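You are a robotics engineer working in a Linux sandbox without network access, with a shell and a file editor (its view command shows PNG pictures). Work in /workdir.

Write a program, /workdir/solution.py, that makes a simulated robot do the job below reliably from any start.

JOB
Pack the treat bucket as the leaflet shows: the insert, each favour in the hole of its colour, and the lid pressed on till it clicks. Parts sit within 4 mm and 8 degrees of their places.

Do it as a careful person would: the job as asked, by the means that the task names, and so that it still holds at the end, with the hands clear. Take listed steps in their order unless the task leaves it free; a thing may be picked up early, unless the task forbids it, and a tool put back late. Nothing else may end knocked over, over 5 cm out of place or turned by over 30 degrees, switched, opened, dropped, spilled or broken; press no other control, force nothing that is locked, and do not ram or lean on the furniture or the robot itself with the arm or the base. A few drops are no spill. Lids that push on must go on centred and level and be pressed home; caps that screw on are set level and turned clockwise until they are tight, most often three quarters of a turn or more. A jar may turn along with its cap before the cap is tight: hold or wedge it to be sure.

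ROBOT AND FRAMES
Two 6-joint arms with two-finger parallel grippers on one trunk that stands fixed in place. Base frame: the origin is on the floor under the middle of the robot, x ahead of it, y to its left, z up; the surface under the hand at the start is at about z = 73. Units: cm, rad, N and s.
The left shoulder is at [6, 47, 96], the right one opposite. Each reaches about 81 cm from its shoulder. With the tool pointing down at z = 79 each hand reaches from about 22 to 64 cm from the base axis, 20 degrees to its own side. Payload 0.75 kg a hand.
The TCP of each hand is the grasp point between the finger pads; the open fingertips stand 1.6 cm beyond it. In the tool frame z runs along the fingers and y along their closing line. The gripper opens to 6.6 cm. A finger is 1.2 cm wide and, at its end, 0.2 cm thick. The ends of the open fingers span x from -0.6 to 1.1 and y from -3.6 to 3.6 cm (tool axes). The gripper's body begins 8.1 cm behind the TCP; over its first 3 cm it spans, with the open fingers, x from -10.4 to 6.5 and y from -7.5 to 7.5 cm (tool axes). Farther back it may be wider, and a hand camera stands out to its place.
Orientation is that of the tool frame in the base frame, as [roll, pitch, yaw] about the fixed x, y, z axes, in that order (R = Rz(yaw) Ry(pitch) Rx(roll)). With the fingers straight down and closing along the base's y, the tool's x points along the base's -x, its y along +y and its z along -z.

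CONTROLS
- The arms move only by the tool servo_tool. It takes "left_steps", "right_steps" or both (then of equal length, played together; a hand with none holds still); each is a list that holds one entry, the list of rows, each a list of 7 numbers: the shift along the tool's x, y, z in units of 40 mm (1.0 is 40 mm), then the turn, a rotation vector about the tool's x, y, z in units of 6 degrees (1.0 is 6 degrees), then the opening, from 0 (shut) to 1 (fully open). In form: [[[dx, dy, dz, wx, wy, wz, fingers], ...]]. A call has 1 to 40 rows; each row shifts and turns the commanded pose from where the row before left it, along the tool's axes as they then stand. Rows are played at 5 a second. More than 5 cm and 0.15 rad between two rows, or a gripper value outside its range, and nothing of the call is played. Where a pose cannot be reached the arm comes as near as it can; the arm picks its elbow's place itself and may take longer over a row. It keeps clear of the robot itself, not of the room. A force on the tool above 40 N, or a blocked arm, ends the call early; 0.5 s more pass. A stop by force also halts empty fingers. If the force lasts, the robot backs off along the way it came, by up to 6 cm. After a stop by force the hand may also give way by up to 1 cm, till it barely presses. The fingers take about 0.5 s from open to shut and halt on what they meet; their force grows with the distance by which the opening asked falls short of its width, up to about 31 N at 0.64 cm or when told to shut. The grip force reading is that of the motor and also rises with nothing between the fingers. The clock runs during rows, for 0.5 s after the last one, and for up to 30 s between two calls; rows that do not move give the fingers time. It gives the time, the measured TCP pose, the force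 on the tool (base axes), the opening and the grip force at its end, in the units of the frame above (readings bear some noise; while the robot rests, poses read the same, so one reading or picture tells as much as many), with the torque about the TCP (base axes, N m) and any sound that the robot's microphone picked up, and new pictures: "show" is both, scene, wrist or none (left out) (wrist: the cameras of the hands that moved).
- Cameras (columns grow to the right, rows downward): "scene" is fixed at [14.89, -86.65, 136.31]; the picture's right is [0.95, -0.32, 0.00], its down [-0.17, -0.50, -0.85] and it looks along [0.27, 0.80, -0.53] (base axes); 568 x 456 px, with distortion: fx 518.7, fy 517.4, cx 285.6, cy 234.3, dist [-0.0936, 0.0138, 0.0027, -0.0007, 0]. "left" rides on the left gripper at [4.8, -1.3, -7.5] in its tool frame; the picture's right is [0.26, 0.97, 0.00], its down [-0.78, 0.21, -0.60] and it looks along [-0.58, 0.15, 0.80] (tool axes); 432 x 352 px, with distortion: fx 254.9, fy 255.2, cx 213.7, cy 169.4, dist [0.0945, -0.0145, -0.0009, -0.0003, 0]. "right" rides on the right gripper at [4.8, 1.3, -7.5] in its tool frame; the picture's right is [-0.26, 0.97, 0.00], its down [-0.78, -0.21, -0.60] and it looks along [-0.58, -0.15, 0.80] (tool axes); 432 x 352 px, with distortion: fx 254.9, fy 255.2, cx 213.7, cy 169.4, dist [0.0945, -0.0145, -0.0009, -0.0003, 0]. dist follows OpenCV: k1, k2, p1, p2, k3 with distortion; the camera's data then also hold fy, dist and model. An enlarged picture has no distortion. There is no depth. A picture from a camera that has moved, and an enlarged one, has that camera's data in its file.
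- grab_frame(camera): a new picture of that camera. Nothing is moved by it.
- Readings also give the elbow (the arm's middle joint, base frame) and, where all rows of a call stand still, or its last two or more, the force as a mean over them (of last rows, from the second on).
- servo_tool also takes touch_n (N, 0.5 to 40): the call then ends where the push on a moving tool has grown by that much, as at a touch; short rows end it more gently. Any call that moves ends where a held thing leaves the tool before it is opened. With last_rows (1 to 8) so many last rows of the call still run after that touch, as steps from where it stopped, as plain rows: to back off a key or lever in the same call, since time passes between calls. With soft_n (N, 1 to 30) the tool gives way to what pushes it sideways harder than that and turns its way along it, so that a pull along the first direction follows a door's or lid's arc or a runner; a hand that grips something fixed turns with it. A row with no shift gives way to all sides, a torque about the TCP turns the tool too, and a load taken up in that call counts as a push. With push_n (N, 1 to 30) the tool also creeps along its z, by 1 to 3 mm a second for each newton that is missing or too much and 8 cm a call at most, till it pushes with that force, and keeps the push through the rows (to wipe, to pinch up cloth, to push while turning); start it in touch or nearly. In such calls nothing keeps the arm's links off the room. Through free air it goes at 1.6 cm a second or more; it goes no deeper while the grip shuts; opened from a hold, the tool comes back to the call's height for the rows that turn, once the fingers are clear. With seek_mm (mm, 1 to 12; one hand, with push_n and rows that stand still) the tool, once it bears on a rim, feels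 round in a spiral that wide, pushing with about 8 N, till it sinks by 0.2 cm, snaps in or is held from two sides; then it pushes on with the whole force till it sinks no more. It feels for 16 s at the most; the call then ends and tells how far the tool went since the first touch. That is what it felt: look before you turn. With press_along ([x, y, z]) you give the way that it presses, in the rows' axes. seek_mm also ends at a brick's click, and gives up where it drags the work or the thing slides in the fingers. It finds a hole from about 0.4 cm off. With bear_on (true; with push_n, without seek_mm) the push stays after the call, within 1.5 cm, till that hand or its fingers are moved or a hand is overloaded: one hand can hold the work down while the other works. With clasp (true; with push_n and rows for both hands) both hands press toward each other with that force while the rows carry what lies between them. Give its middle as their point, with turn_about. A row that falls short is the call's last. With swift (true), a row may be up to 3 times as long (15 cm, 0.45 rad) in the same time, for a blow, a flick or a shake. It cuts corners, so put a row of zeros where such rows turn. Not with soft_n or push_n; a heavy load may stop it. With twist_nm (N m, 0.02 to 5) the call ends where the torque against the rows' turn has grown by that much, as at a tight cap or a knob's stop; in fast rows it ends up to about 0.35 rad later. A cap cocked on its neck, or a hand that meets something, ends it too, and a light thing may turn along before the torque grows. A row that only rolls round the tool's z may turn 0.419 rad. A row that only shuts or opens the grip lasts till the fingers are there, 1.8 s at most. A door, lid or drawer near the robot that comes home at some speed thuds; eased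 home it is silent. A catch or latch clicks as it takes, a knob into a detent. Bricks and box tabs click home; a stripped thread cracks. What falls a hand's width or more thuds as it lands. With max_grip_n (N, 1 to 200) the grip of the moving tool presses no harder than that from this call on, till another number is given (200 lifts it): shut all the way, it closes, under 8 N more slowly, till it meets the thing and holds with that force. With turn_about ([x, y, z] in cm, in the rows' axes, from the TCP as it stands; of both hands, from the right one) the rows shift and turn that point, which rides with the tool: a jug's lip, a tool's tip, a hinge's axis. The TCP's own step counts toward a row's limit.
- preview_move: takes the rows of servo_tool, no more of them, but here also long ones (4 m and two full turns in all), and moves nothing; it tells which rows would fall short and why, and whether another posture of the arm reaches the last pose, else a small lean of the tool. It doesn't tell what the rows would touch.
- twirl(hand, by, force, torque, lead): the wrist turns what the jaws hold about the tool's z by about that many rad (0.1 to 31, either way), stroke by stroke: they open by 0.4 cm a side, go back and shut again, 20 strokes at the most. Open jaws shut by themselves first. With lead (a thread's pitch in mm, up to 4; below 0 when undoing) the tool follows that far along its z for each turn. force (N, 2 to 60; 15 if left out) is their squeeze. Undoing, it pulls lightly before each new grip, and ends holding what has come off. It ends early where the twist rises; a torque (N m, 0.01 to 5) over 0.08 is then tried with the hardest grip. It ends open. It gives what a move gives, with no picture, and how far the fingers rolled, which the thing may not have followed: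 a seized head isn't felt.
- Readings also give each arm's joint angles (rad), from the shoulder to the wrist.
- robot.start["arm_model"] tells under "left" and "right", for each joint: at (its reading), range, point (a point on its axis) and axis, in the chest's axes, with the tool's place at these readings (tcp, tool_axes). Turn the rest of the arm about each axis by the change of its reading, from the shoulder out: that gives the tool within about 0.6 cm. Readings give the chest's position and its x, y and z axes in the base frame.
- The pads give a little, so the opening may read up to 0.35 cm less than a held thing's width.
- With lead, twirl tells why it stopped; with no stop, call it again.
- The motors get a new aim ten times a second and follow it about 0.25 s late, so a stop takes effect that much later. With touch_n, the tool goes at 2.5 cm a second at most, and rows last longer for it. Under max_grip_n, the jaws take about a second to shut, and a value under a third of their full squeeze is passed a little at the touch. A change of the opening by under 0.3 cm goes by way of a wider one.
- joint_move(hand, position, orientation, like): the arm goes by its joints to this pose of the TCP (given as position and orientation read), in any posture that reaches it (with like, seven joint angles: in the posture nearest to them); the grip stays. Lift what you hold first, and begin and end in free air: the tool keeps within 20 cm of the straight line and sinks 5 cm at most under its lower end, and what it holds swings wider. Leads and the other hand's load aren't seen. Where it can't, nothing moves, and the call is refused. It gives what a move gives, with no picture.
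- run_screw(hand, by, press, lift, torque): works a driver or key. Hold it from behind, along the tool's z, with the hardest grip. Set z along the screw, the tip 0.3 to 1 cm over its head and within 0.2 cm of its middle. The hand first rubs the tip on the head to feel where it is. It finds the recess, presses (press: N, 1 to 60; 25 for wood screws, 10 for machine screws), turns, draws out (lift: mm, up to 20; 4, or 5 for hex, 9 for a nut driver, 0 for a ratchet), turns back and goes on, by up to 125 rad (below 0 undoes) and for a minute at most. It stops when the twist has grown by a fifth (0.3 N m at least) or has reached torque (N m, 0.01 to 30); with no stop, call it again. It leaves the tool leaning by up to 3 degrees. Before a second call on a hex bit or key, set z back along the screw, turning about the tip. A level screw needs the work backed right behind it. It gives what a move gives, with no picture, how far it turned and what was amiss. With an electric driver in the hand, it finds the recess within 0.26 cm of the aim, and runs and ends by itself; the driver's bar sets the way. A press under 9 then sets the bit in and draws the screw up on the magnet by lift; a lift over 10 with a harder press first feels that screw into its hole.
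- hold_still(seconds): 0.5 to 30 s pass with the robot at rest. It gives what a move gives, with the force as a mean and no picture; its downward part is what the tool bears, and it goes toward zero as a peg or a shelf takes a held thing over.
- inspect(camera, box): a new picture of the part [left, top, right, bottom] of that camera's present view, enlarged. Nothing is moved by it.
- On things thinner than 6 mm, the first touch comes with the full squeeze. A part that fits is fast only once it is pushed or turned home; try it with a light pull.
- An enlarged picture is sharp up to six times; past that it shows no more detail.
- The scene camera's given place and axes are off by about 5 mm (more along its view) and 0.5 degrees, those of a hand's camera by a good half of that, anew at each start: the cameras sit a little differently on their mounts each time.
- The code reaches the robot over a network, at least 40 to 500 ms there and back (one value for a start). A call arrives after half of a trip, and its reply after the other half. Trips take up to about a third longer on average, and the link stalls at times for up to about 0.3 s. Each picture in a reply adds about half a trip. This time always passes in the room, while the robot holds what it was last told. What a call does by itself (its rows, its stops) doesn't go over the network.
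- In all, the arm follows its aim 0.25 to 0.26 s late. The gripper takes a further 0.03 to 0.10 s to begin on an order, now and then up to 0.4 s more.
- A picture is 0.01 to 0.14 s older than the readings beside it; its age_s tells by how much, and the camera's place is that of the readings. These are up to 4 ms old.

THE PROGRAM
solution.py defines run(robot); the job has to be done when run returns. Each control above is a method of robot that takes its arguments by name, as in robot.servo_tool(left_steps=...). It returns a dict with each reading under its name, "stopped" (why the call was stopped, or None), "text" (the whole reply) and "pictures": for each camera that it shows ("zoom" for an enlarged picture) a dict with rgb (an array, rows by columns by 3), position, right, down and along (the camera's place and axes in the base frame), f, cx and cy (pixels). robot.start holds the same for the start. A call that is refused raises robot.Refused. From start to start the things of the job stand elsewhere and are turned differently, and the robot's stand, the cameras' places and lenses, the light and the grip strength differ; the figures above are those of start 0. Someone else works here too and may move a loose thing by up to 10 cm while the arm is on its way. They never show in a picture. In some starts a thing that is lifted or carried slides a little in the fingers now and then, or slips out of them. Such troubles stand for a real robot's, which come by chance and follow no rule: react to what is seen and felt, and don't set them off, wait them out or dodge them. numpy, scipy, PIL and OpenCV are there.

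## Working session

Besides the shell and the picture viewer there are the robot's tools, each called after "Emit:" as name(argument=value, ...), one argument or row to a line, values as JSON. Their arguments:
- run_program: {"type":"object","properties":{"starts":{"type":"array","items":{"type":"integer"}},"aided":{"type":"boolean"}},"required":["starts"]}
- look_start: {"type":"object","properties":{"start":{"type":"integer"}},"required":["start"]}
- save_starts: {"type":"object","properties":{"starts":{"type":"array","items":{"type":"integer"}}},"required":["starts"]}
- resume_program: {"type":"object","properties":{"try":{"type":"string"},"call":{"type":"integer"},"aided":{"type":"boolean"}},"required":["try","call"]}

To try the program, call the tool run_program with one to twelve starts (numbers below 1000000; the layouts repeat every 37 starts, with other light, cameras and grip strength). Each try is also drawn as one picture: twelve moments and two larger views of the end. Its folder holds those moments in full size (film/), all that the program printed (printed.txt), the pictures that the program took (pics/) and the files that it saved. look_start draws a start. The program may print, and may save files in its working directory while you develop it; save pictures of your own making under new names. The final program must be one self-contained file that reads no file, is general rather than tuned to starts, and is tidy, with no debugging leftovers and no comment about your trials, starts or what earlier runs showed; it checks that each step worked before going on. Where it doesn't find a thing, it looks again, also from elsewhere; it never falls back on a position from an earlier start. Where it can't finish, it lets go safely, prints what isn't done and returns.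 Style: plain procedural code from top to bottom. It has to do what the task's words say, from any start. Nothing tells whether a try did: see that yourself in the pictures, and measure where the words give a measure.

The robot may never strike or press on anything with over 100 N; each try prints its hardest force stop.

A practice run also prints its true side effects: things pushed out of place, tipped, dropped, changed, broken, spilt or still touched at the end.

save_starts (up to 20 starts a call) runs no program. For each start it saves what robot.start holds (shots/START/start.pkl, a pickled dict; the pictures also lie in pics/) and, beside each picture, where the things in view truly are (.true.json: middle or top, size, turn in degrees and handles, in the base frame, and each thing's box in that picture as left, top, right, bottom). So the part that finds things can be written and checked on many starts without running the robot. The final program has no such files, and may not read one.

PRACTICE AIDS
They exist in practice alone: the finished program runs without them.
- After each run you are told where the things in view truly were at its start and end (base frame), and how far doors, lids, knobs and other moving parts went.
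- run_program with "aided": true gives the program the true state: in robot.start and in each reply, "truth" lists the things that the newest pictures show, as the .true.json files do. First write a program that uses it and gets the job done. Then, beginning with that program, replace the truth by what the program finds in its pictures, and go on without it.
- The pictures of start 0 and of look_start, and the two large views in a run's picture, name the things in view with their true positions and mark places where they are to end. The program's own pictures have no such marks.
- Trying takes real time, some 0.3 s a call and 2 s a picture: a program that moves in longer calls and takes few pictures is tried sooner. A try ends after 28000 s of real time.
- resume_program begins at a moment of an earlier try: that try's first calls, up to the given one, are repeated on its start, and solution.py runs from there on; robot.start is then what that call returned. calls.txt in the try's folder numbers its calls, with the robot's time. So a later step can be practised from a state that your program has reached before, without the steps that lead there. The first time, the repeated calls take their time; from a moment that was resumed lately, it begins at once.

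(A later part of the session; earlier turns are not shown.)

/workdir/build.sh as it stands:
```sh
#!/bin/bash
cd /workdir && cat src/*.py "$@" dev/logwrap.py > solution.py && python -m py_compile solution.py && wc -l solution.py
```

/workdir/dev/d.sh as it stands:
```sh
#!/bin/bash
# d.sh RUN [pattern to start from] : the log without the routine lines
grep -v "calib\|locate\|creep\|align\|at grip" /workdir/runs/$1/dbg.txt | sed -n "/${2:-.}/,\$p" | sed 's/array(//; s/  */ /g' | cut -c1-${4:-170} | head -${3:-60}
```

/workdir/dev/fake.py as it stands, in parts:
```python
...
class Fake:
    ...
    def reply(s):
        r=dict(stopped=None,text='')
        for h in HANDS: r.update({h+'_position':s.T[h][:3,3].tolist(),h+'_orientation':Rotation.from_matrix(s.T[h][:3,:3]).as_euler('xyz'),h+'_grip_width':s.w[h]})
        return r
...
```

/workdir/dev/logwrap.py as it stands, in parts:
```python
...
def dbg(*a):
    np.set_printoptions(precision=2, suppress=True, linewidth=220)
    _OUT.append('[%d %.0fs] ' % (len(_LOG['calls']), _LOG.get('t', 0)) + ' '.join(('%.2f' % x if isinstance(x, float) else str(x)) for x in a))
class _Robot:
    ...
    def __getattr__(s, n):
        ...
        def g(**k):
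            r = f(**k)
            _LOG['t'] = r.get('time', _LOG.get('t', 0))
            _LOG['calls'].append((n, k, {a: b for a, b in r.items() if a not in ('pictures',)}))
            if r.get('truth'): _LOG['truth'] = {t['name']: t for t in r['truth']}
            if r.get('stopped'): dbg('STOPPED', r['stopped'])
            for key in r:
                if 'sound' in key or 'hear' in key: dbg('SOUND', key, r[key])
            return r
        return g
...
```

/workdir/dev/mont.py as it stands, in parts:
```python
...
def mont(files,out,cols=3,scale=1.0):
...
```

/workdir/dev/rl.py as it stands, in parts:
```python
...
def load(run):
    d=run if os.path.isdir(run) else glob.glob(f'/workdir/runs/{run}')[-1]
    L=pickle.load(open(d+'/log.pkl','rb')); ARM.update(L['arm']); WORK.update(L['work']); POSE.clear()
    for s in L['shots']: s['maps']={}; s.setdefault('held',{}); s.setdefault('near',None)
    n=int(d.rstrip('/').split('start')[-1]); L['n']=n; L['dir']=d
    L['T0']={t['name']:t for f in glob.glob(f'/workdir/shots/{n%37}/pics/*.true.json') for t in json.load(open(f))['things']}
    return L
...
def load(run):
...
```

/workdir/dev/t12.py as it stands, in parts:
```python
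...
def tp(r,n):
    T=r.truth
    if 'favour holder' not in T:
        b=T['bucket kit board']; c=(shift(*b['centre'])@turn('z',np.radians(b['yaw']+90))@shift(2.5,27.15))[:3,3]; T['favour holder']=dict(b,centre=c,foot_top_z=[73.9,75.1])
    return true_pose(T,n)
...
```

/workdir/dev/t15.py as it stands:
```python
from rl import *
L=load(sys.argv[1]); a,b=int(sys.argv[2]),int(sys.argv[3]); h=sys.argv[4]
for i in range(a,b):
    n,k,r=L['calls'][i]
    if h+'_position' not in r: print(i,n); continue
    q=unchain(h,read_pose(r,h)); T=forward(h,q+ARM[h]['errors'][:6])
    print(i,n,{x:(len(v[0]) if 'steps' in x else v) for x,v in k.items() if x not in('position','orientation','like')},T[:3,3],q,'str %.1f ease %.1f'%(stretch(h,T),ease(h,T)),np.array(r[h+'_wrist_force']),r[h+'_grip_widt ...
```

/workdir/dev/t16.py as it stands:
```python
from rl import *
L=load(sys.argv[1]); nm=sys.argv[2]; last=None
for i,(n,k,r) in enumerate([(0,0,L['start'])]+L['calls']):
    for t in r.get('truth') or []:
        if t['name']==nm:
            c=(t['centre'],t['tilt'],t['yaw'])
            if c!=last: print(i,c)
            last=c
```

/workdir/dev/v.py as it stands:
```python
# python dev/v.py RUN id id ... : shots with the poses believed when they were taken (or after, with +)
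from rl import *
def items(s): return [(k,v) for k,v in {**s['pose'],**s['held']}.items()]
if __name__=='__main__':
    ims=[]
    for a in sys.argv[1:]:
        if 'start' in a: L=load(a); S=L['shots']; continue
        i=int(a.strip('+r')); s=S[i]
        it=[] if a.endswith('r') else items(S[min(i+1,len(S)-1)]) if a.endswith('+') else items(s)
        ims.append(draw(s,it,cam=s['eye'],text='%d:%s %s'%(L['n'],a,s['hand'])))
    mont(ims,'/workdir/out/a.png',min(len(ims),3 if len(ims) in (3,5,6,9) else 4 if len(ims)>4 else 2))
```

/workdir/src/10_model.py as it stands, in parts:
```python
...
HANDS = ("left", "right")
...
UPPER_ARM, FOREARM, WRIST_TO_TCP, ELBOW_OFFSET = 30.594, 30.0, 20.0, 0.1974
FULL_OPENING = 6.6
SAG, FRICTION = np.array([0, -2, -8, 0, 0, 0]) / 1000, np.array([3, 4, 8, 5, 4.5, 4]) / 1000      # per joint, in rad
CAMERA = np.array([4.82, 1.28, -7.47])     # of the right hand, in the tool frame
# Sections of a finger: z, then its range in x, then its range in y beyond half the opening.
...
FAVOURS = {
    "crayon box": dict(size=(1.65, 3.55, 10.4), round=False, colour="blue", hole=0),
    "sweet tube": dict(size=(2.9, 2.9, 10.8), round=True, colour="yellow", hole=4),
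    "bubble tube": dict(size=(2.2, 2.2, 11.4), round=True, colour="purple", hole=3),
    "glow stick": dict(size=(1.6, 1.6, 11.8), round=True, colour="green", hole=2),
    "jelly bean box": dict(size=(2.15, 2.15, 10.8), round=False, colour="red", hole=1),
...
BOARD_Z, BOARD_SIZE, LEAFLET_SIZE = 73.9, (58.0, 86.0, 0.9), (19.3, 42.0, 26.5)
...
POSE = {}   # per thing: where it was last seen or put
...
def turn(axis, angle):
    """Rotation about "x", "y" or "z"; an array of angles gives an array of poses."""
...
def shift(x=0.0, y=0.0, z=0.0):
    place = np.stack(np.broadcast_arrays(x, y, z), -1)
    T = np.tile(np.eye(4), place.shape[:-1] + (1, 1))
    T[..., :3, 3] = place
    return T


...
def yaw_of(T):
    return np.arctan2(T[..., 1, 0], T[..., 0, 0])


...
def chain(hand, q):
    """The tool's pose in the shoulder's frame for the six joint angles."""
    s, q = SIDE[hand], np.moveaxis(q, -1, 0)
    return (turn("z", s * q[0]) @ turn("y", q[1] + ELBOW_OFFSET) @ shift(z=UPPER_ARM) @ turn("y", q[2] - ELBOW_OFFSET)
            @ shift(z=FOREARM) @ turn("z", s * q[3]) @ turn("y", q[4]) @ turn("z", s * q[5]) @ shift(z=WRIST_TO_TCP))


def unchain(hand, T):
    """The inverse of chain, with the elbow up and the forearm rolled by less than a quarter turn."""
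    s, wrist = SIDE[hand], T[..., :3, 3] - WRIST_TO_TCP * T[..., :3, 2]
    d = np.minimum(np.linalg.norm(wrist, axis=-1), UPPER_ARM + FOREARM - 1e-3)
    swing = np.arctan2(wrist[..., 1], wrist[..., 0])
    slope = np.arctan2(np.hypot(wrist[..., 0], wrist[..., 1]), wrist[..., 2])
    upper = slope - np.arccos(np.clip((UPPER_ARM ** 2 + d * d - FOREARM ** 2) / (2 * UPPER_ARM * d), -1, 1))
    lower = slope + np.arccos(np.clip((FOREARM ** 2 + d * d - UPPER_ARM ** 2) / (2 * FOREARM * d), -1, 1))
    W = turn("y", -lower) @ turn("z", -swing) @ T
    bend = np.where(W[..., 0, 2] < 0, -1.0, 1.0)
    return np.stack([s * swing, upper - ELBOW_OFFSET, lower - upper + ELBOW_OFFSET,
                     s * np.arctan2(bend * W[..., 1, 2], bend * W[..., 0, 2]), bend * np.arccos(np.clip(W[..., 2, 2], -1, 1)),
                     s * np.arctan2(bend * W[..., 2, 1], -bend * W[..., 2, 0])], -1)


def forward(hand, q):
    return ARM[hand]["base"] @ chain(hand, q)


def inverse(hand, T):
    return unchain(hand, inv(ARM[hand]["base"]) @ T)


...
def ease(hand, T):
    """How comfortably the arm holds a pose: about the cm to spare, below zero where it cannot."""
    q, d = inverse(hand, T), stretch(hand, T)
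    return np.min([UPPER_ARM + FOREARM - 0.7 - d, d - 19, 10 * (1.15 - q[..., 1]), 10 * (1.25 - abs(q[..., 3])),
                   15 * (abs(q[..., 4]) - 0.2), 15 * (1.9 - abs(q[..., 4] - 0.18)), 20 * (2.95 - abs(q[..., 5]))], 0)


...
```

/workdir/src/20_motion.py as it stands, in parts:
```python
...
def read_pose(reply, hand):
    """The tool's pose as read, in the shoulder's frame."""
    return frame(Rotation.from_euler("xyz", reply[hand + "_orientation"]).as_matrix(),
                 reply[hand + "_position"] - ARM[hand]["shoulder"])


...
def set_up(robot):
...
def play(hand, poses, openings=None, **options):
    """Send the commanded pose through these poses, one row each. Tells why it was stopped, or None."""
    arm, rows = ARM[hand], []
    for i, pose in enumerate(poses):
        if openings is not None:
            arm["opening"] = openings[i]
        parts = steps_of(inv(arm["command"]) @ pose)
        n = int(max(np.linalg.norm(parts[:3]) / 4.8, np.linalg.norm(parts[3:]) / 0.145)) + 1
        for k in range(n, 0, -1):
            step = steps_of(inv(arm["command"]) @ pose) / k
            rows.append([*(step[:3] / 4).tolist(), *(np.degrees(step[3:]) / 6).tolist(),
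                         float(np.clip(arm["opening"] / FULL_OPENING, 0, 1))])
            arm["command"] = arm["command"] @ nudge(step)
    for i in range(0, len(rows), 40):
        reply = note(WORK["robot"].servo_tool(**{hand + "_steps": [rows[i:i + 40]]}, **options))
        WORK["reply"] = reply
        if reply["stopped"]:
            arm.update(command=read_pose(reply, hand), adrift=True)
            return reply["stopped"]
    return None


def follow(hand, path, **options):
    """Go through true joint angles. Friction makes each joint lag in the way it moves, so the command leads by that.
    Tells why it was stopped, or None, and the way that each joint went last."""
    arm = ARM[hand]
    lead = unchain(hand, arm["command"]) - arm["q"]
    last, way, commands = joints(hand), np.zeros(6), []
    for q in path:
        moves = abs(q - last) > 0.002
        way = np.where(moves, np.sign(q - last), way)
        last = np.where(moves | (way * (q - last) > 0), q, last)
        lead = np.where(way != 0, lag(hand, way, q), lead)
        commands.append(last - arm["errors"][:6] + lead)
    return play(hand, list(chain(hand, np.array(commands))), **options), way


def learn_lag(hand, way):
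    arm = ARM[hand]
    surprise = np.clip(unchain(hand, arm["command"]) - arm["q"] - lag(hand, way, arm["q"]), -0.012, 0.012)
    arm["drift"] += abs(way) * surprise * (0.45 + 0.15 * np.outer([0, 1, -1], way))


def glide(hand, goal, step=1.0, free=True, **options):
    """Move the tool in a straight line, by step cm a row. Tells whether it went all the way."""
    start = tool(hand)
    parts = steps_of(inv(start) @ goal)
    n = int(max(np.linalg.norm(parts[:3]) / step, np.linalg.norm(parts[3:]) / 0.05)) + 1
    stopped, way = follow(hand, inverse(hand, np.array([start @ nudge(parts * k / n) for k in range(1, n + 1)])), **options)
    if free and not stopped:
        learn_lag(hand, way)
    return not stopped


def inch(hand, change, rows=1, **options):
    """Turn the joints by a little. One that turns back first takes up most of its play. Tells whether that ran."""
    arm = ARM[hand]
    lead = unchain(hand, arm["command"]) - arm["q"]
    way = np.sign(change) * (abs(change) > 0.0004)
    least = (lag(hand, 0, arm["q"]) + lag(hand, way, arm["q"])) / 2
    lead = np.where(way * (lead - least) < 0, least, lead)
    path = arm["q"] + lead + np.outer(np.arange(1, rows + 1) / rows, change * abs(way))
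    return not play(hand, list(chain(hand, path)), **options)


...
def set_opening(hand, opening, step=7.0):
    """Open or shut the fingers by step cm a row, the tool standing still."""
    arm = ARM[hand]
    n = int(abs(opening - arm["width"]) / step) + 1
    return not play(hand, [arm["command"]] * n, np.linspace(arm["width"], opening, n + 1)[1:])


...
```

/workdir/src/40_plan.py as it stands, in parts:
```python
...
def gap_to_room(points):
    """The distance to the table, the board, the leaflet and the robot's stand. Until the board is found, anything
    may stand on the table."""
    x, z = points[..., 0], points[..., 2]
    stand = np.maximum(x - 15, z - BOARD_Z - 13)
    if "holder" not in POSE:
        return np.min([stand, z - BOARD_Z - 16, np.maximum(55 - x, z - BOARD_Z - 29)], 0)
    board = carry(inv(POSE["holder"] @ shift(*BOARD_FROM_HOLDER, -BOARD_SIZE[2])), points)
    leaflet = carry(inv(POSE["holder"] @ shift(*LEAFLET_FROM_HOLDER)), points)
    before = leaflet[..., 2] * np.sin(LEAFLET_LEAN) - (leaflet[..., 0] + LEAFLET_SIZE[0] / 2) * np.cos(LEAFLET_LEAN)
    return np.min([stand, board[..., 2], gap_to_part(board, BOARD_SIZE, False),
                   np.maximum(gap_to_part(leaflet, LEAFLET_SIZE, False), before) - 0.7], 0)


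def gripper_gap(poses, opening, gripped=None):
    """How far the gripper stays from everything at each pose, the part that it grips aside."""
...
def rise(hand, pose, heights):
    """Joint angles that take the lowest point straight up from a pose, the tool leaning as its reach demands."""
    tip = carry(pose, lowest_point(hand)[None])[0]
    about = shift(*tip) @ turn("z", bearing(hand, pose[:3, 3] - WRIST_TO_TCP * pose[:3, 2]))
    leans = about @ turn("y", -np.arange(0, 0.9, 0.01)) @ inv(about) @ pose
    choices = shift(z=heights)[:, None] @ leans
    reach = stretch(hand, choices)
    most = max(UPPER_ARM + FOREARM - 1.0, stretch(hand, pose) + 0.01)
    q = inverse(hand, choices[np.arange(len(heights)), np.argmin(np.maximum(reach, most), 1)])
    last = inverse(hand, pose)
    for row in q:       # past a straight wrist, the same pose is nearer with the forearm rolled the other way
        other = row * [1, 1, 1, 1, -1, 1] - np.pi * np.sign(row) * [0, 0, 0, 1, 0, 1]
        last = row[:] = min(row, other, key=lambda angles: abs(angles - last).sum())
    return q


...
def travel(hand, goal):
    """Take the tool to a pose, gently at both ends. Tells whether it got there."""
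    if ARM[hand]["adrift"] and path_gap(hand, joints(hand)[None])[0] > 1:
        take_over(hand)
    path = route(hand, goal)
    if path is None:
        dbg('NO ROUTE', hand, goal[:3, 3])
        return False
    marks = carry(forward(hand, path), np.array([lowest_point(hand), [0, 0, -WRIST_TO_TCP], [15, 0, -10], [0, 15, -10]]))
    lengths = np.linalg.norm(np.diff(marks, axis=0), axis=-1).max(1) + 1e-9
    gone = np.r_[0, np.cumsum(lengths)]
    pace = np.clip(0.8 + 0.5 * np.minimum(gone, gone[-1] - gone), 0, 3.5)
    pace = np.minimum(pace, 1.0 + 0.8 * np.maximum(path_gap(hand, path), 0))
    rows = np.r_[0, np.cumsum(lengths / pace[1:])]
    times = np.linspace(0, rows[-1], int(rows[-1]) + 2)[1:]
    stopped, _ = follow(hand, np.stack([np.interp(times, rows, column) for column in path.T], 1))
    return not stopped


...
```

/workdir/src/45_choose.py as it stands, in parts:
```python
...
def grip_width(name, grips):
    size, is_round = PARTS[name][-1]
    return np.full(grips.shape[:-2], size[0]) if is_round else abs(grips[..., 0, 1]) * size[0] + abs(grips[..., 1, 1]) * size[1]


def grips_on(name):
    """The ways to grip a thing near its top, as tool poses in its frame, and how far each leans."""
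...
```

View /workdir/out/a.png

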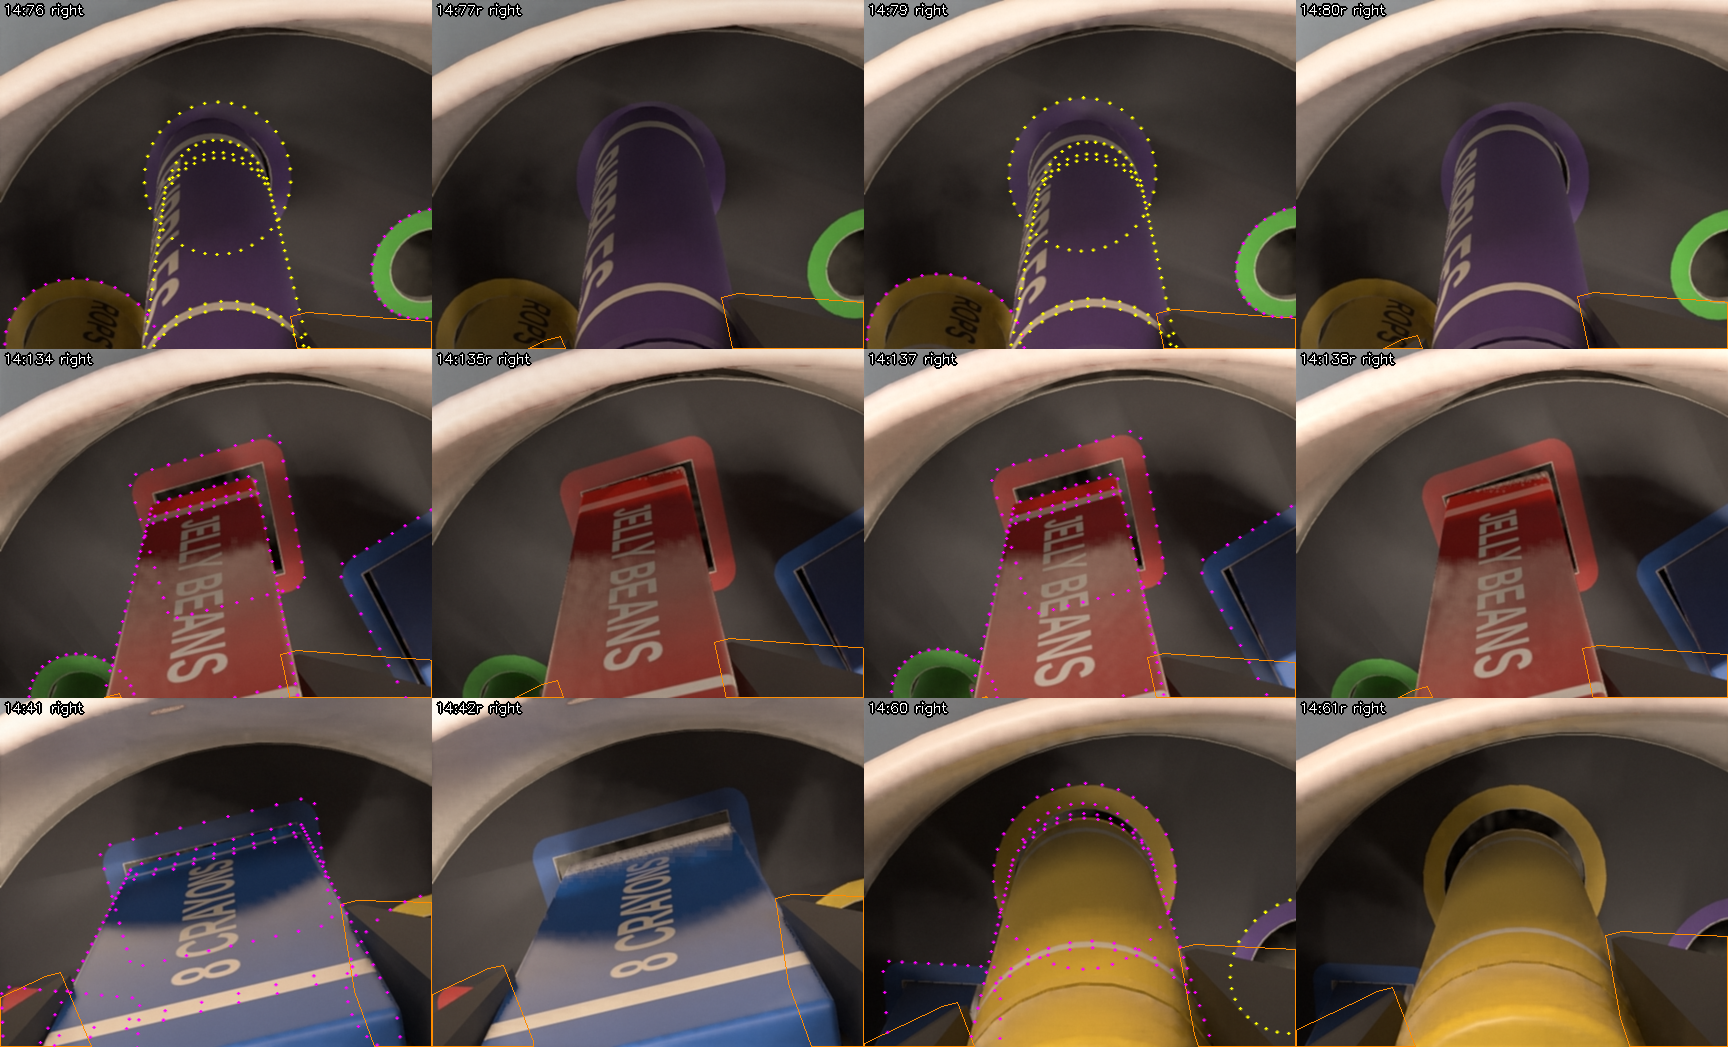

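```bash
cd /workdir; ls runs/012_start14 runs/012_start14/film | head -40; head -c 600 runs/012_start14/calls.txt; tail -c 400 runs/012_start14/printed.txt; du -sh runs; df -h /workdir | tail -1; export OMP_NUM_THREADS=1; python dev/t16.py 012_start14 "crayon box" | tail -2; grep "sight left crayon" runs/012_start14/dbg.txt | cut -c1-150
```

```text
runs/012_start14:
calls.txt
dbg.txt
film
film.png
log.pkl
pics
printed.txt
solution.py

runs/012_start14/film:
00_0s.png
01_44s.png
02_71s.png
03_119s.png
04_172s.png
05_215s.png
06_301s.png
07_375s.png
08_514s.png
09_704s.png
10_785s.png
11_892s.png
1 0.8 s joint_move
2 3.6 s servo_tool
3 4.4 s joint_move
4 7.6 s servo_tool
5 7.7 s inspect
6 10.1 s servo_tool
7 10.2 s inspect
8 12.9 s servo_tool
9 13.0 s inspect
10 16.0 s servo_tool
11 17.6 s servo_tool
12 17.7 s inspect
13 20.6 s servo_tool
14 20.7 s inspect
15 23.1 s servo_tool
16 23.2 s inspect
17 28.3 s servo_tool
18 28.4 s inspect
19 37.6 s servo_tool
20 39.0 s servo_tool
21 39.1 s inspect
22 43.8 s servo_tool
23 43.9 s inspect
24 49.1 s servo_tool
25 49.2 s inspect
26 53.9 s servo_tool
27 54.0 s inspect
28 57.7 s servo_tool
29 57.8 s inspect
30 64.7 s servo_tool
31 64.8 s inspect
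321.2G	runs
/dev/vda        252G  2.8G   79G   4% /
697 ([39.8, -19.2, 80.2], 180, 44.0)
698 ([39.9, -19.2, 80.2], 180, 44.0)
[85 176s] sight left crayon box 27 [ 0.18 -0.15 -0.16] [0.69 0.86 6.49] [1.01 0.98 0.45 0.45]
[89 180s] sight left crayon box 29 [-0.15  0.08  0.63] [ 0.52 -0.03 -0.33] [1.03]
```

```bash
cd /workdir; export OMP_NUM_THREADS=1; python dev/v.py 012_start14 27+ 27r 29r 34r; python dev/t16.py 012_start14 "crayon box" | head -8;  python dev/t16.py 012_start27 "crayon box" | head -2; python dev/t16.py 012_start2 "sweet tube" | sed -n '1p;$p'
```

```text
0 ([49.8, 31.4, 74.8], 90, 0.0)
92 ([50.0, 31.4, 74.9], 90, 0.0)
93 ([50.0, 31.3, 77.3], 90, -3.0)
94 ([28.4, -15.2, 95.8], 179, -75.0)
96 ([28.2, -15.3, 82.0], 179, -75.0)
98 ([28.3, -15.1, 79.7], 179, -79.0)
99 ([28.4, -15.4, 80.1], 180, -79.0)
100 ([28.4, -15.3, 79.9], 180, -79.0)
0 ([50.3, 45.3, 73.8], 90, 4.0)
0 ([52.9, 31.3, 74.5], 90, -178.0)
398 ([40.8, -15.0, 80.4], 0, -53.0)
```

View /workdir/out/a.png

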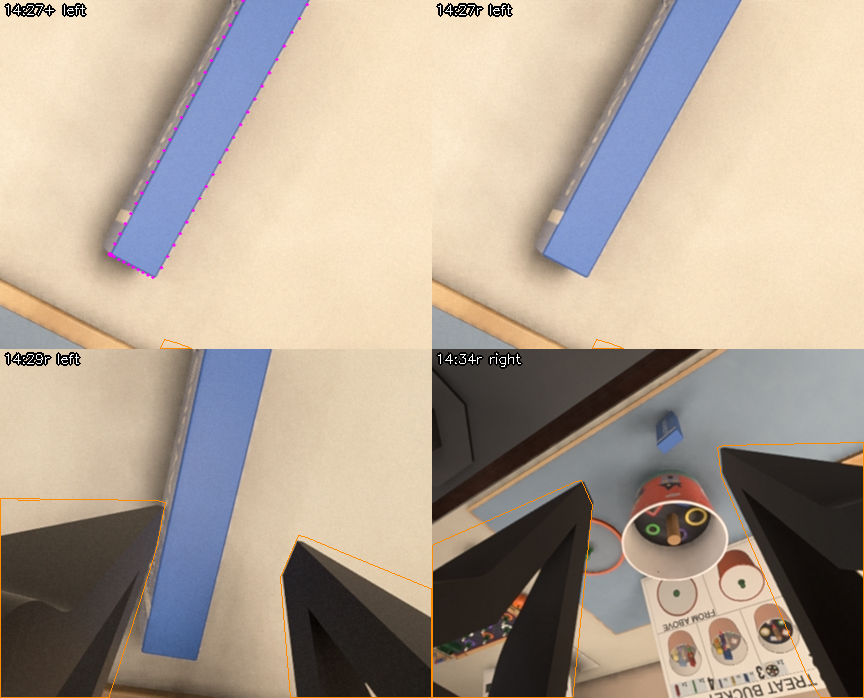

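```bash
cd /workdir; mkdir -p old; cp -r src old/src_012; grep -h "calib" runs/012*/dbg.txt | awk 'NR%14==0' | cut -c1-170; python - <<'E'
import re
def sub(f,a,b):
    s=open(f).read(); assert s.count(a)==1,(f,a,s.count(a)); open(f,'w').write(s.replace(a,b))
f='src/10_model.py'
sub(f,'''"""The inverse of chain, with the elbow up and the forearm rolled by less than a quarter turn."""''','''"""The inverse of chain, with the elbow up and the wrist bent forward."""''')
sub(f,'''    bend = np.where(W[..., 0, 2] < 0, -1.0, 1.0)
    return np.stack([s * swing, upper - ELBOW_OFFSET, lower - upper + ELBOW_OFFSET,
                     s * np.arctan2(bend * W[..., 1, 2], bend * W[..., 0, 2]), bend * np.arccos(np.clip(W[..., 2, 2], -1, 1)),
                     s * np.arctan2(bend * W[..., 2, 1], -bend * W[..., 2, 0])], -1)''','''    return np.stack([s * swing, upper - ELBOW_OFFSET, lower - upper + ELBOW_OFFSET,
                     s * np.arctan2(W[..., 1, 2], W[..., 0, 2]), np.arccos(np.clip(W[..., 2, 2], -1, 1)),
                     s * np.arctan2(W[..., 2, 1], -W[..., 2, 0])], -1)''')
sub(f,'''10 * (1.25 - abs(q[..., 3])),
                   15 * (abs(q[..., 4]) - 0.2), 15 * (1.9 - abs(q[..., 4] - 0.18)), 20 * (2.95 - abs(q[..., 5]))], 0)''','''10 * (2.2 - abs(q[..., 3])),
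                   15 * (q[..., 4] - 0.3), 15 * (2.08 - q[..., 4]), 20 * (2.95 - abs(q[..., 5]))], 0)''')
f='src/20_motion.py'
sub(f,'''        if reply["stopped"]:
            arm.update(command=read_pose(reply, hand), adrift=True)
            return reply["stopped"]
    return None''','''        if reply["stopped"] or "out of reach" in reply["text"]:
            arm.update(command=read_pose(reply, hand), adrift=True)
            return False
    return True''')
sub(f,'''one row each. Tells why it was stopped, or None."""''','''one row each. Tells whether it went all the way."""''')
sub(f,'''    Tells why it was stopped, or None, and the way that each joint went last."""''','''    Tells whether it went all the way, and the way that each joint went last."""''')
sub(f,'''    stopped, way = follow(''','''    arrived, way = follow(''')
sub(f,'''    if free and not stopped:
        learn_lag(hand, way)
    return not stopped''','''    if free and arrived:
        learn_lag(hand, way)
    return arrived''')
sub(f,'return not play(hand, list(chain(hand, path)), **options)','return play(hand, list(chain(hand, path)), **options)')
sub(f,'return not play(hand, [arm["command"]] * n,','return play(hand, [arm["command"]] * n,')
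f='src/40_plan.py'
sub(f,'stand = np.maximum(x - 15, z - BOARD_Z - 13)','stand = np.maximum(x - STAND[0], z - STAND[1])')
sub('src/10_model.py','FULL_OPENING = 6.6\n','FULL_OPENING = 6.6\nSTAND = (18.0, 90.0)     # how far ahead and up the arms keep away from the robot\'s own stand\n')
sub(f,'''    q = inverse(hand, choices[np.arange(len(heights)), np.argmin(np.maximum(reach, most), 1)])
    last = inverse(hand, pose)
    for row in q:       # past a straight wrist, the same pose is nearer with the forearm rolled the other way
        other = row * [1, 1, 1, 1, -1, 1] - np.pi * np.sign(row) * [0, 0, 0, 1, 0, 1]
        last = row[:] = min(row, other, key=lambda angles: abs(angles - last).sum())
    return q
''','''    return inverse(hand, choices[np.arange(len(heights)), np.argmin(np.maximum(reach, most), 1)])
''')
sub(f,'''    stopped, _ = follow(hand, np.stack([np.interp(times, rows, column) for column in path.T], 1))
    return not stopped''','''    return follow(hand, np.stack([np.interp(times, rows, column) for column in path.T], 1))[0]''')
sub('dev/logwrap.py',"            for key in r:\n","            for key in r:\n                if 'out of reach' in key: dbg('REACH', key[:5], r[key])\n")
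E
export OMP_NUM_THREADS=1; (python dev/t12.py 2 11 14 27 36 > out/p1.txt &  python dev/t12.py 8 15 5 9 0 > out/p2.txt; wait); cat out/p1.txt out/p2.txt
```

```text
[47 121s] calib right 0.99 [0.9  0.65 0.61 0.72 0.53 0.76 0.59 0.57 0.94 0.49 0.96 0.52 1.22 0.45] [39.69 13.01 73.9 ]
[47 106s] calib right 0.95 [0.93 1.73 0.54 0.68 0.7  0.52 1.17 1.38 0.69 0.67 0.78 0.53 0.75 0.45] [36.77 -1.37 73.9 ]
[49 135s] calib right 0.98 [0.38 0.83 0.61 1.13 0.46 0.55 0.72 1.05 1.21 0.53 0.83 0.58 0.46 0.39] [38.9   2.71 73.9 ]
[50 138s] calib right 0.99 [0.61 0.69 1.05 0.4  1.05 0.5  0.66 0.56 0.33 0.33 0.36 0.51 0.61 0.4 ] [34.57 19.5  73.9 ]
[50 150s] calib right 0.98 [1.34 1.21 1.19 1.03 1.   1.06 0.88 1.03 0.97 0.69 1.03 0.42 0.54 0.53] [34.09  6.71 73.9 ]
[50 120s] calib right 0.98 [1.21 1.35 1.46 0.91 1.26 0.66 0.88 0.85 1.09 0.58 0.53 0.59 0.37 0.7 ] [35.84  4.27 73.9 ]
2 |ins R-5:1 |cra l20:6 R-10:2 |swe l-65:10 R0:2 |bub r25:6 R5:1 |glo l5:6 R0:0 |jel l40:7 R0:2 |lid R0:2 917 8s
11 |ins R15:5 |cra !NONE |swe l20:6 R-5:1 |bub l25:6 R0:1 |glo l0:5 R0:0 |jel l15:6 R0:1 |lid R0:2 809 7s
14 |ins R0:0 |cra l55:8 R-10:2 |swe l15:6 R0:2 |bub R-15:6 |glo l10:6 R0:0 |jel l45:8 R0:2 |lid R0:2 904 7s
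27 |ins L5:0 |cra l75:14 L-10:4 |swe l75:11 L0:2 |bub L0:1 |glo L0:0 |jel L-10:6 |lid R0:2 657 6s
36 |ins l0:8 R5:1 |cra l0:6 R-10:2 |swe !NONE |bub l35:7 R-5:1 |glo l5:6 R5:1 |jel l30:6 R0:2 |lid R0:2 862 5s
8 |ins l0:7 R0:0 |cra l30:7 R-10:2 |swe l75:8 R0:2 |bub R-15:6 |glo l0:5 R0:0 |jel l15:6 R5:2 |lid R0:2 976 7s
15 |ins R10:2 |cra l0:6 R-5:3 |swe l75:8 R0:2 |bub R-15:6 |glo l0:5 R0:0 |jel l15:6 R0:2 |lid R0:2 952 9s
5 |ins R10:2 |cra l0:6 R-10:2 |swe l10:6 R0:2 |bub R-15:6 |glo l0:5 R0:0 |jel l15:6 R0:2 |lid R0:2 902 8s
9 |ins R10:1 |cra l10:6 R-10:2 |swe l0:5 R5:2 |bub l25:6 R0:1 |glo l0:5 R0:0 |jel l20:6 R0:2 |lid R0:2 902 9s
0 |ins l0:7 R0:0 |cra l25:6 R-10:2 |swe l0:6 R0:2 |bub l25:6 R0:1 |glo l0:6 R0:0 |jel l15:6 R0:2 |lid R0:2 1038 6s
```

```bash
cd /workdir; export OMP_NUM_THREADS=1; cat > dev/t18.py <<'E'
from t12 import *
ims=[]
for n,name in ((11,'crayon box'),(36,'sweet tube')):
  r=Fake(n)
  for f in glob.glob(f'shots/{n}/pics/*.true.json'):
    for t in json.load(open(f))['things']: r.truth.setdefault(t['name'],t)
  set_up(r)
  for k in ['holder','bucket','lid','insert',*FAVOURS]: POSE[k]=tp(r,k)
  print(n,{k:(v[:2,3].round(1).tolist(),round(np.degrees(yaw_of(v)))) for k,v in POSE.items()},r.truth['leaflet']['centre'])
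  for k in list(POSE):
    if k not in('holder','bucket',name): POSE.pop(k)
  g,l=grips_on(name)
  for h in HANDS:
    P=POSE[name]@g; e=ease(h,P); w=grip_width(name,g)
    gp=np.array([gripper_gap(shift(z=np.array([0,2,4.5]))@p,x+1.6,name).min() for p,x in zip(P,w)])
    for i in np.argsort(-np.minimum(e,gp))[:4]: print(h,'lean %.0f yaw %.0f ease %.1f gap %.1f'%(np.degrees(l[i]),np.degrees(yaw_of(P[i])),e[i],gp[i]),inverse(h,P[i]))
  ims.append(cv2.resize(cv2.imread(glob.glob(f'shots/{n}/pics/*scene.png')[0]),None,fx=1.3,fy=1.3))
mont(ims,'out/a.png',2)
E
python dev/t18.py
```

```text
Traceback (most recent call last):
  File "/workdir/dev/t18.py", line 9, in <module>
    print(n,{k:(v[:2,3].round(1).tolist(),round(np.degrees(yaw_of(v)))) for k,v in POSE.items()},r.truth['leaflet']['centre'])
                                                                                                 ~~~~~~~^^^^^^^^^^^
KeyError: 'leaflet'
```

View /workdir/out/a.png

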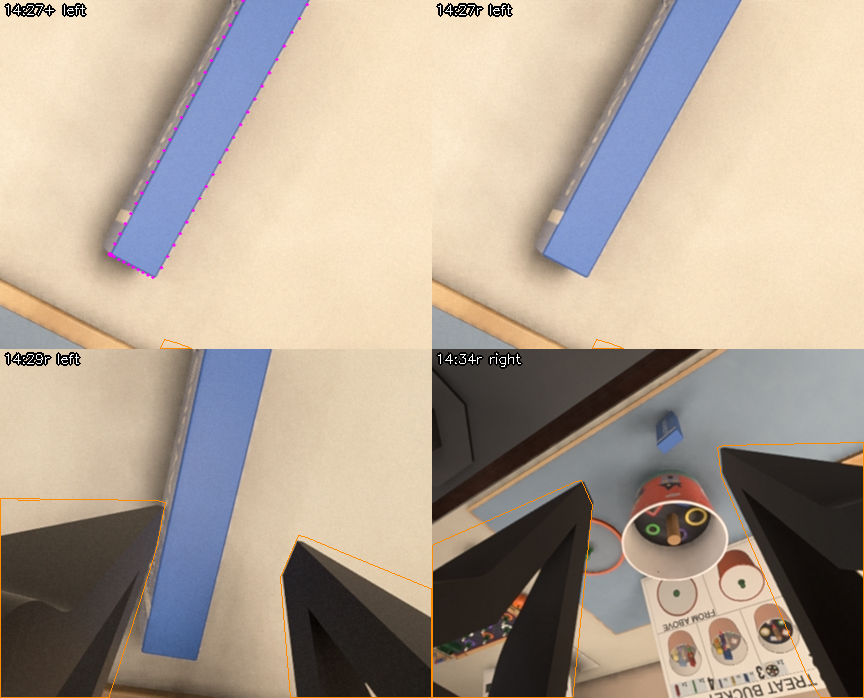

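```bash
cd /workdir; export OMP_NUM_THREADS=1; sed -i "s/,r.truth\['leaflet'\]\['centre'\]//" dev/t18.py; python dev/t18.py
```

```text
11 {'holder': ([50.9, 14.0], 2), 'bucket': ([41.2, -13.4], 2), 'lid': ([41.1, -43.4], 120), 'insert': ([34.7, 10.4], -126), 'crayon box': ([54.0, -4.6], 134), 'sweet tube': ([58.6, 12.9], 175), 'bubble tube': ([51.3, 2.2], 2), 'glow stick': ([50.7, 19.6], 2), 'jelly bean box': ([51.1, 8.0], 2)}
left lean 35 yaw 134 ease 0.4 gap -0.1 [ 0.83  1.11  0.61 -0.02  0.81  0.03]
left lean 40 yaw 134 ease 1.2 gap -0.3 [ 0.83  1.03  0.8  -0.03  0.61  0.04]
left lean 45 yaw 134 ease 1.6 gap -0.3 [ 0.83  0.99  0.93 -0.04  0.44  0.05]
left lean 50 yaw 134 ease -0.4 gap -0.1 [ 0.83  0.96  1.04 -0.07  0.27  0.08]
right lean 15 yaw -136 ease 0.4 gap -0.3 [ 0.72  1.07  0.59  0.01  1.22 -0.05]
right lean 20 yaw -136 ease 1.8 gap -0.8 [ 0.72  0.97  0.81  0.02  1.01 -0.06]
right lean 40 yaw -136 ease 0.9 gap -0.9 [ 0.71  0.77  1.31  0.1   0.36 -0.14]
right lean 35 yaw -136 ease 3.2 gap -1.0 [ 0.71  0.8   1.22  0.06  0.51 -0.1 ]
36 {'holder': ([57.2, 15.8], 1), 'bucket': ([47.2, -11.4], 1), 'lid': ([49.0, -40.9], 72), 'insert': ([41.1, 9.5], -90), 'crayon box': ([41.2, 22.7], -60), 'sweet tube': ([60.6, -3.2], -4), 'bubble tube': ([57.6, 3.9], 1), 'glow stick': ([57.5, 21.3], 1), 'jelly bean box': ([57.6, 9.7], 1)}
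left lean 55 yaw 131 ease 0.4 gap 0.2 [ 0.71  1.1   0.78  0.37  0.33 -0.44]
left lean 65 yaw 116 ease 0.1 gap 2.4 [ 0.63  1.14  0.8   1.33  0.45 -1.52]
left lean 50 yaw 131 ease 0.0 gap 0.0 [ 0.71  1.15  0.64  0.23  0.5  -0.29]
left lean 60 yaw 116 ease -0.1 gap 2.2 [ 0.64  1.16  0.72  1.02  0.49 -1.22]
right lean 40 yaw -154 ease 1.3 gap -0.6 [ 0.72  1.02  0.81 -0.29  0.65  0.44]
right lean 35 yaw -169 ease -0.8 gap -0.8 [ 0.76  1.23  0.37 -0.37  1.05  0.67]
right lean 40 yaw -109 ease -0.1 gap -0.8 [ 0.56  1.16  0.53  0.52  0.94 -0.88]
right lean 35 yaw -154 ease 0.6 gap -0.8 [ 0.72  1.09  0.63 -0.2   0.84  0.36]
```

View /workdir/out/a.png

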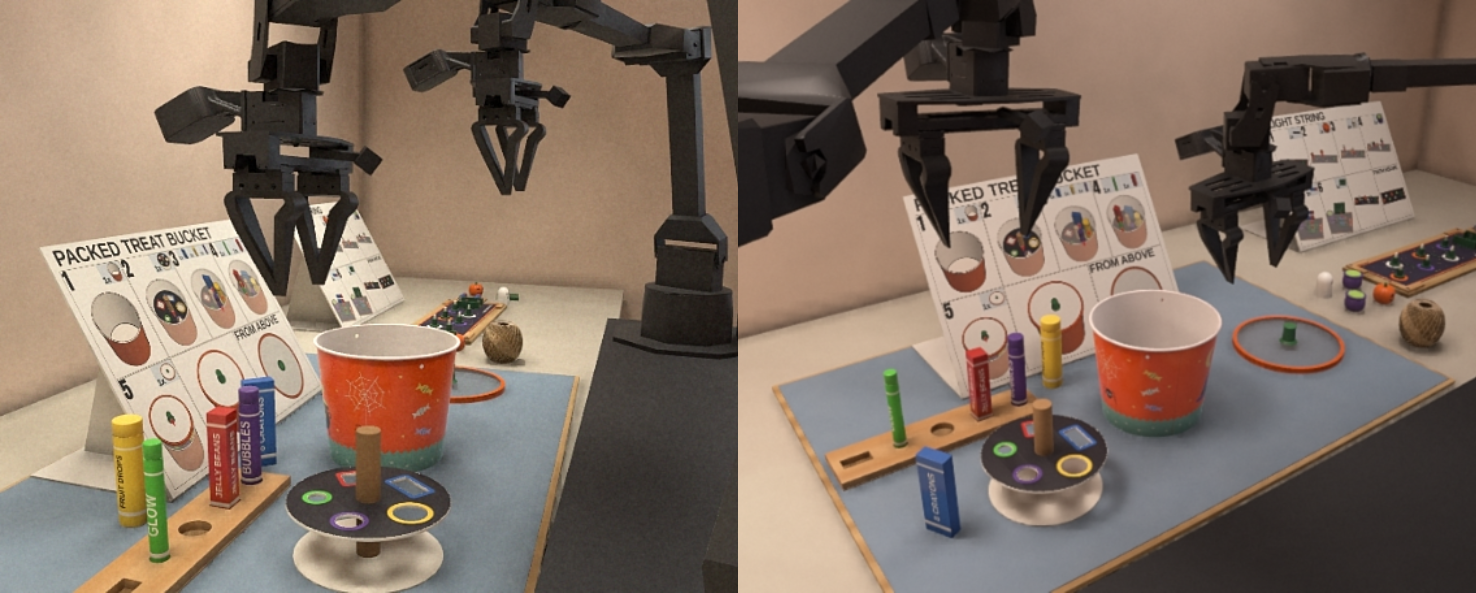

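```bash
cd /workdir; dev/d.sh 012_start14 "CHOOSE jelly" 30 130 | grep -v watch; grep -h "approach failed" runs/012*/dbg.txt | cut -c1-100; sed -n '/^.540 /,/^.544 /p' runs/012_start14/dbg.txt | head -3 | cut -c1-100; export OMP_NUM_THREADS=1; python dev/t15.py 012_start14 540 545 right | cut -c1-150
```

```text
[498 654s] CHOOSE jelly bean box 7.25 left False ([ 27.52, -15.6 , 73.9 ]), 40)
[502 666s] sight left jelly bean box 111 [ 0.01 -0.02 0.18] [0.31 0.3 3.61] [0.81 0.78 0.78 0.46 0.78 0.78]
[506 670s] sight left jelly bean box 113 [0.09 0.1 0.02] [-0.34 -0.86 0.82] [1.03]
[511 674s] approach failed [ 0.18 -0.12 4.46]
[511 674s] CHOOSE jelly bean box 7.61 left False ([ 26.05, -18.62, 73.9 ]), 45)
[514 679s] sight left jelly bean box 114 [-0.07 -0.07 0.13] [ 0.16 0.65 -0.66] [0.66 0.63 0.63 0.3 0.63 0.63]
[518 684s] sight left jelly bean box 116 [ 0.01 0.06 -0.13] [-0.03 -0.39 0.32] [0.78]
[521 690s] gripped jelly bean box 2.12 2.15 [ 0.41 0.16 0.26 -0.01 0. 0. ]
[526 698s] load jelly bean box [118] [ 0. -0.34 -0.02] [0.25 1.19 0.53] 0.96 [0.07 0.31 0.02]
[533 705s] landed [ 0.03 -0.23 -0.14] [-0.17 -0.02 -0.05]
[536 710s] CHOOSE jelly bean box 1.69 right True ([ 38.65, -24.09, 74.96]), 0)
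[540 722s] sight right jelly bean box 119 [-0.18 0.52 0.19] [-0.11 0.11 -0.65] [0.47 0.18 0.21 0.15 0.15 0.44]
[544 727s] CHOOSE jelly bean box 1.70 right True ([ 38.65, -24.09, 74.96]), 0)
[547 732s] sight right jelly bean box 122 [ 0.18 -0.1 0.2 ] [-1.16 -0.96 2.07] [0.46 0.43 0.42 0.11 0.42 0.42]
[551 738s] CHOOSE jelly bean box 1.69 right True ([ 38.65, -24.09, 74.96]), 0)
[554 745s] sight right jelly bean box 125 [-0.01 -0.1 -0.18] [-0.57 0.14 -3.67] [0.25 0.22 0.22 0.16 0.23 0.22]
[558 750s] CHOOSE jelly bean box 1.70 right True ([ 38.65, -24.09, 74.96]), 0)
[561 757s] sight right jelly bean box 128 [-0.07 -0.15 0.15] [-0.71 0.37 0.31] [0.65 0.62 0.63 0.19 0.61 0.61]
[565 760s] sight right jelly bean box 130 [-0.03 0.18 -0.06] [0.69 0.09 0.32] [0.84]
[568 766s] gripped jelly bean box 2.09 2.15 [ 0.07 -0.14 0.11 0.01 0. 0. ]
[573 773s] aim insert [ 0.07 -0.02 -0.06] [-0.12 0.18 0.11] 0.86 [0.07 0.08 0.08]
[573 773s] load jelly bean box [132] [-0.13 0.16 -0.11] [1.06 0.09 0.8 ] 0.87 [0.01 0.02 0.04]
[576 774s] aim insert [ 0.05 -0.04 0.06] [ 0.25 0.78 -0.62] 0.93 [0.06 0.08 0.06]
[576 774s] load jelly bean box [133, 134] [0.03 0.01 0.02] [-0.22 -0.19 -0.58] 0.90 [0.01 0.01 0.04]
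[587 783s] BLOCKED 135
[511 674s] approach failed [ 0.18 -0.12  4.46]
[416 541s] approach failed [ 0.55 -0.61  0.57]
[429 555s] approach failed [ 0.38 -0.42  0.49]
[540 722s] sight right jelly bean box 119 [-0.18  0.52  0.19] [-0.11  0.11 -0.65] [0.47 0.18 0.21 0.
[544 727s] locate jelly bean box [ 25.99 -18.42  73.88] [-0.01  0.01  1.  ] 0.58
540 servo_tool {'right_steps': 8} [ 17.98 -20.   107.02] [ 1.1  -0.38  1.95  0.04  1.32  1.36] str 38.6 ease 11.5 [2.2 4.4 1.5] 3.71 None
541 inspect
542 servo_tool {'right_steps': 8} [ 16.64 -11.09 108.88] [ 1.28  0.16  1.28 -0.03  1.86  1.38] str 51.9 ease 3.4 [-1.5 -8.2 -5. ] 3.71 None
543 inspect
544 servo_tool {'right_steps': 1} [ 16.64 -11.06 108.91] [ 1.28  0.16  1.27 -0.03  1.86  1.38] str 51.9 ease 3.4 [-2.6 -7.2 -4.5] 3.71 None
```

```bash
cd /workdir; export OMP_NUM_THREADS=1; python dev/v.py 012_start14 119 119r 122 125 125r 128
```

```text
(no output)
```

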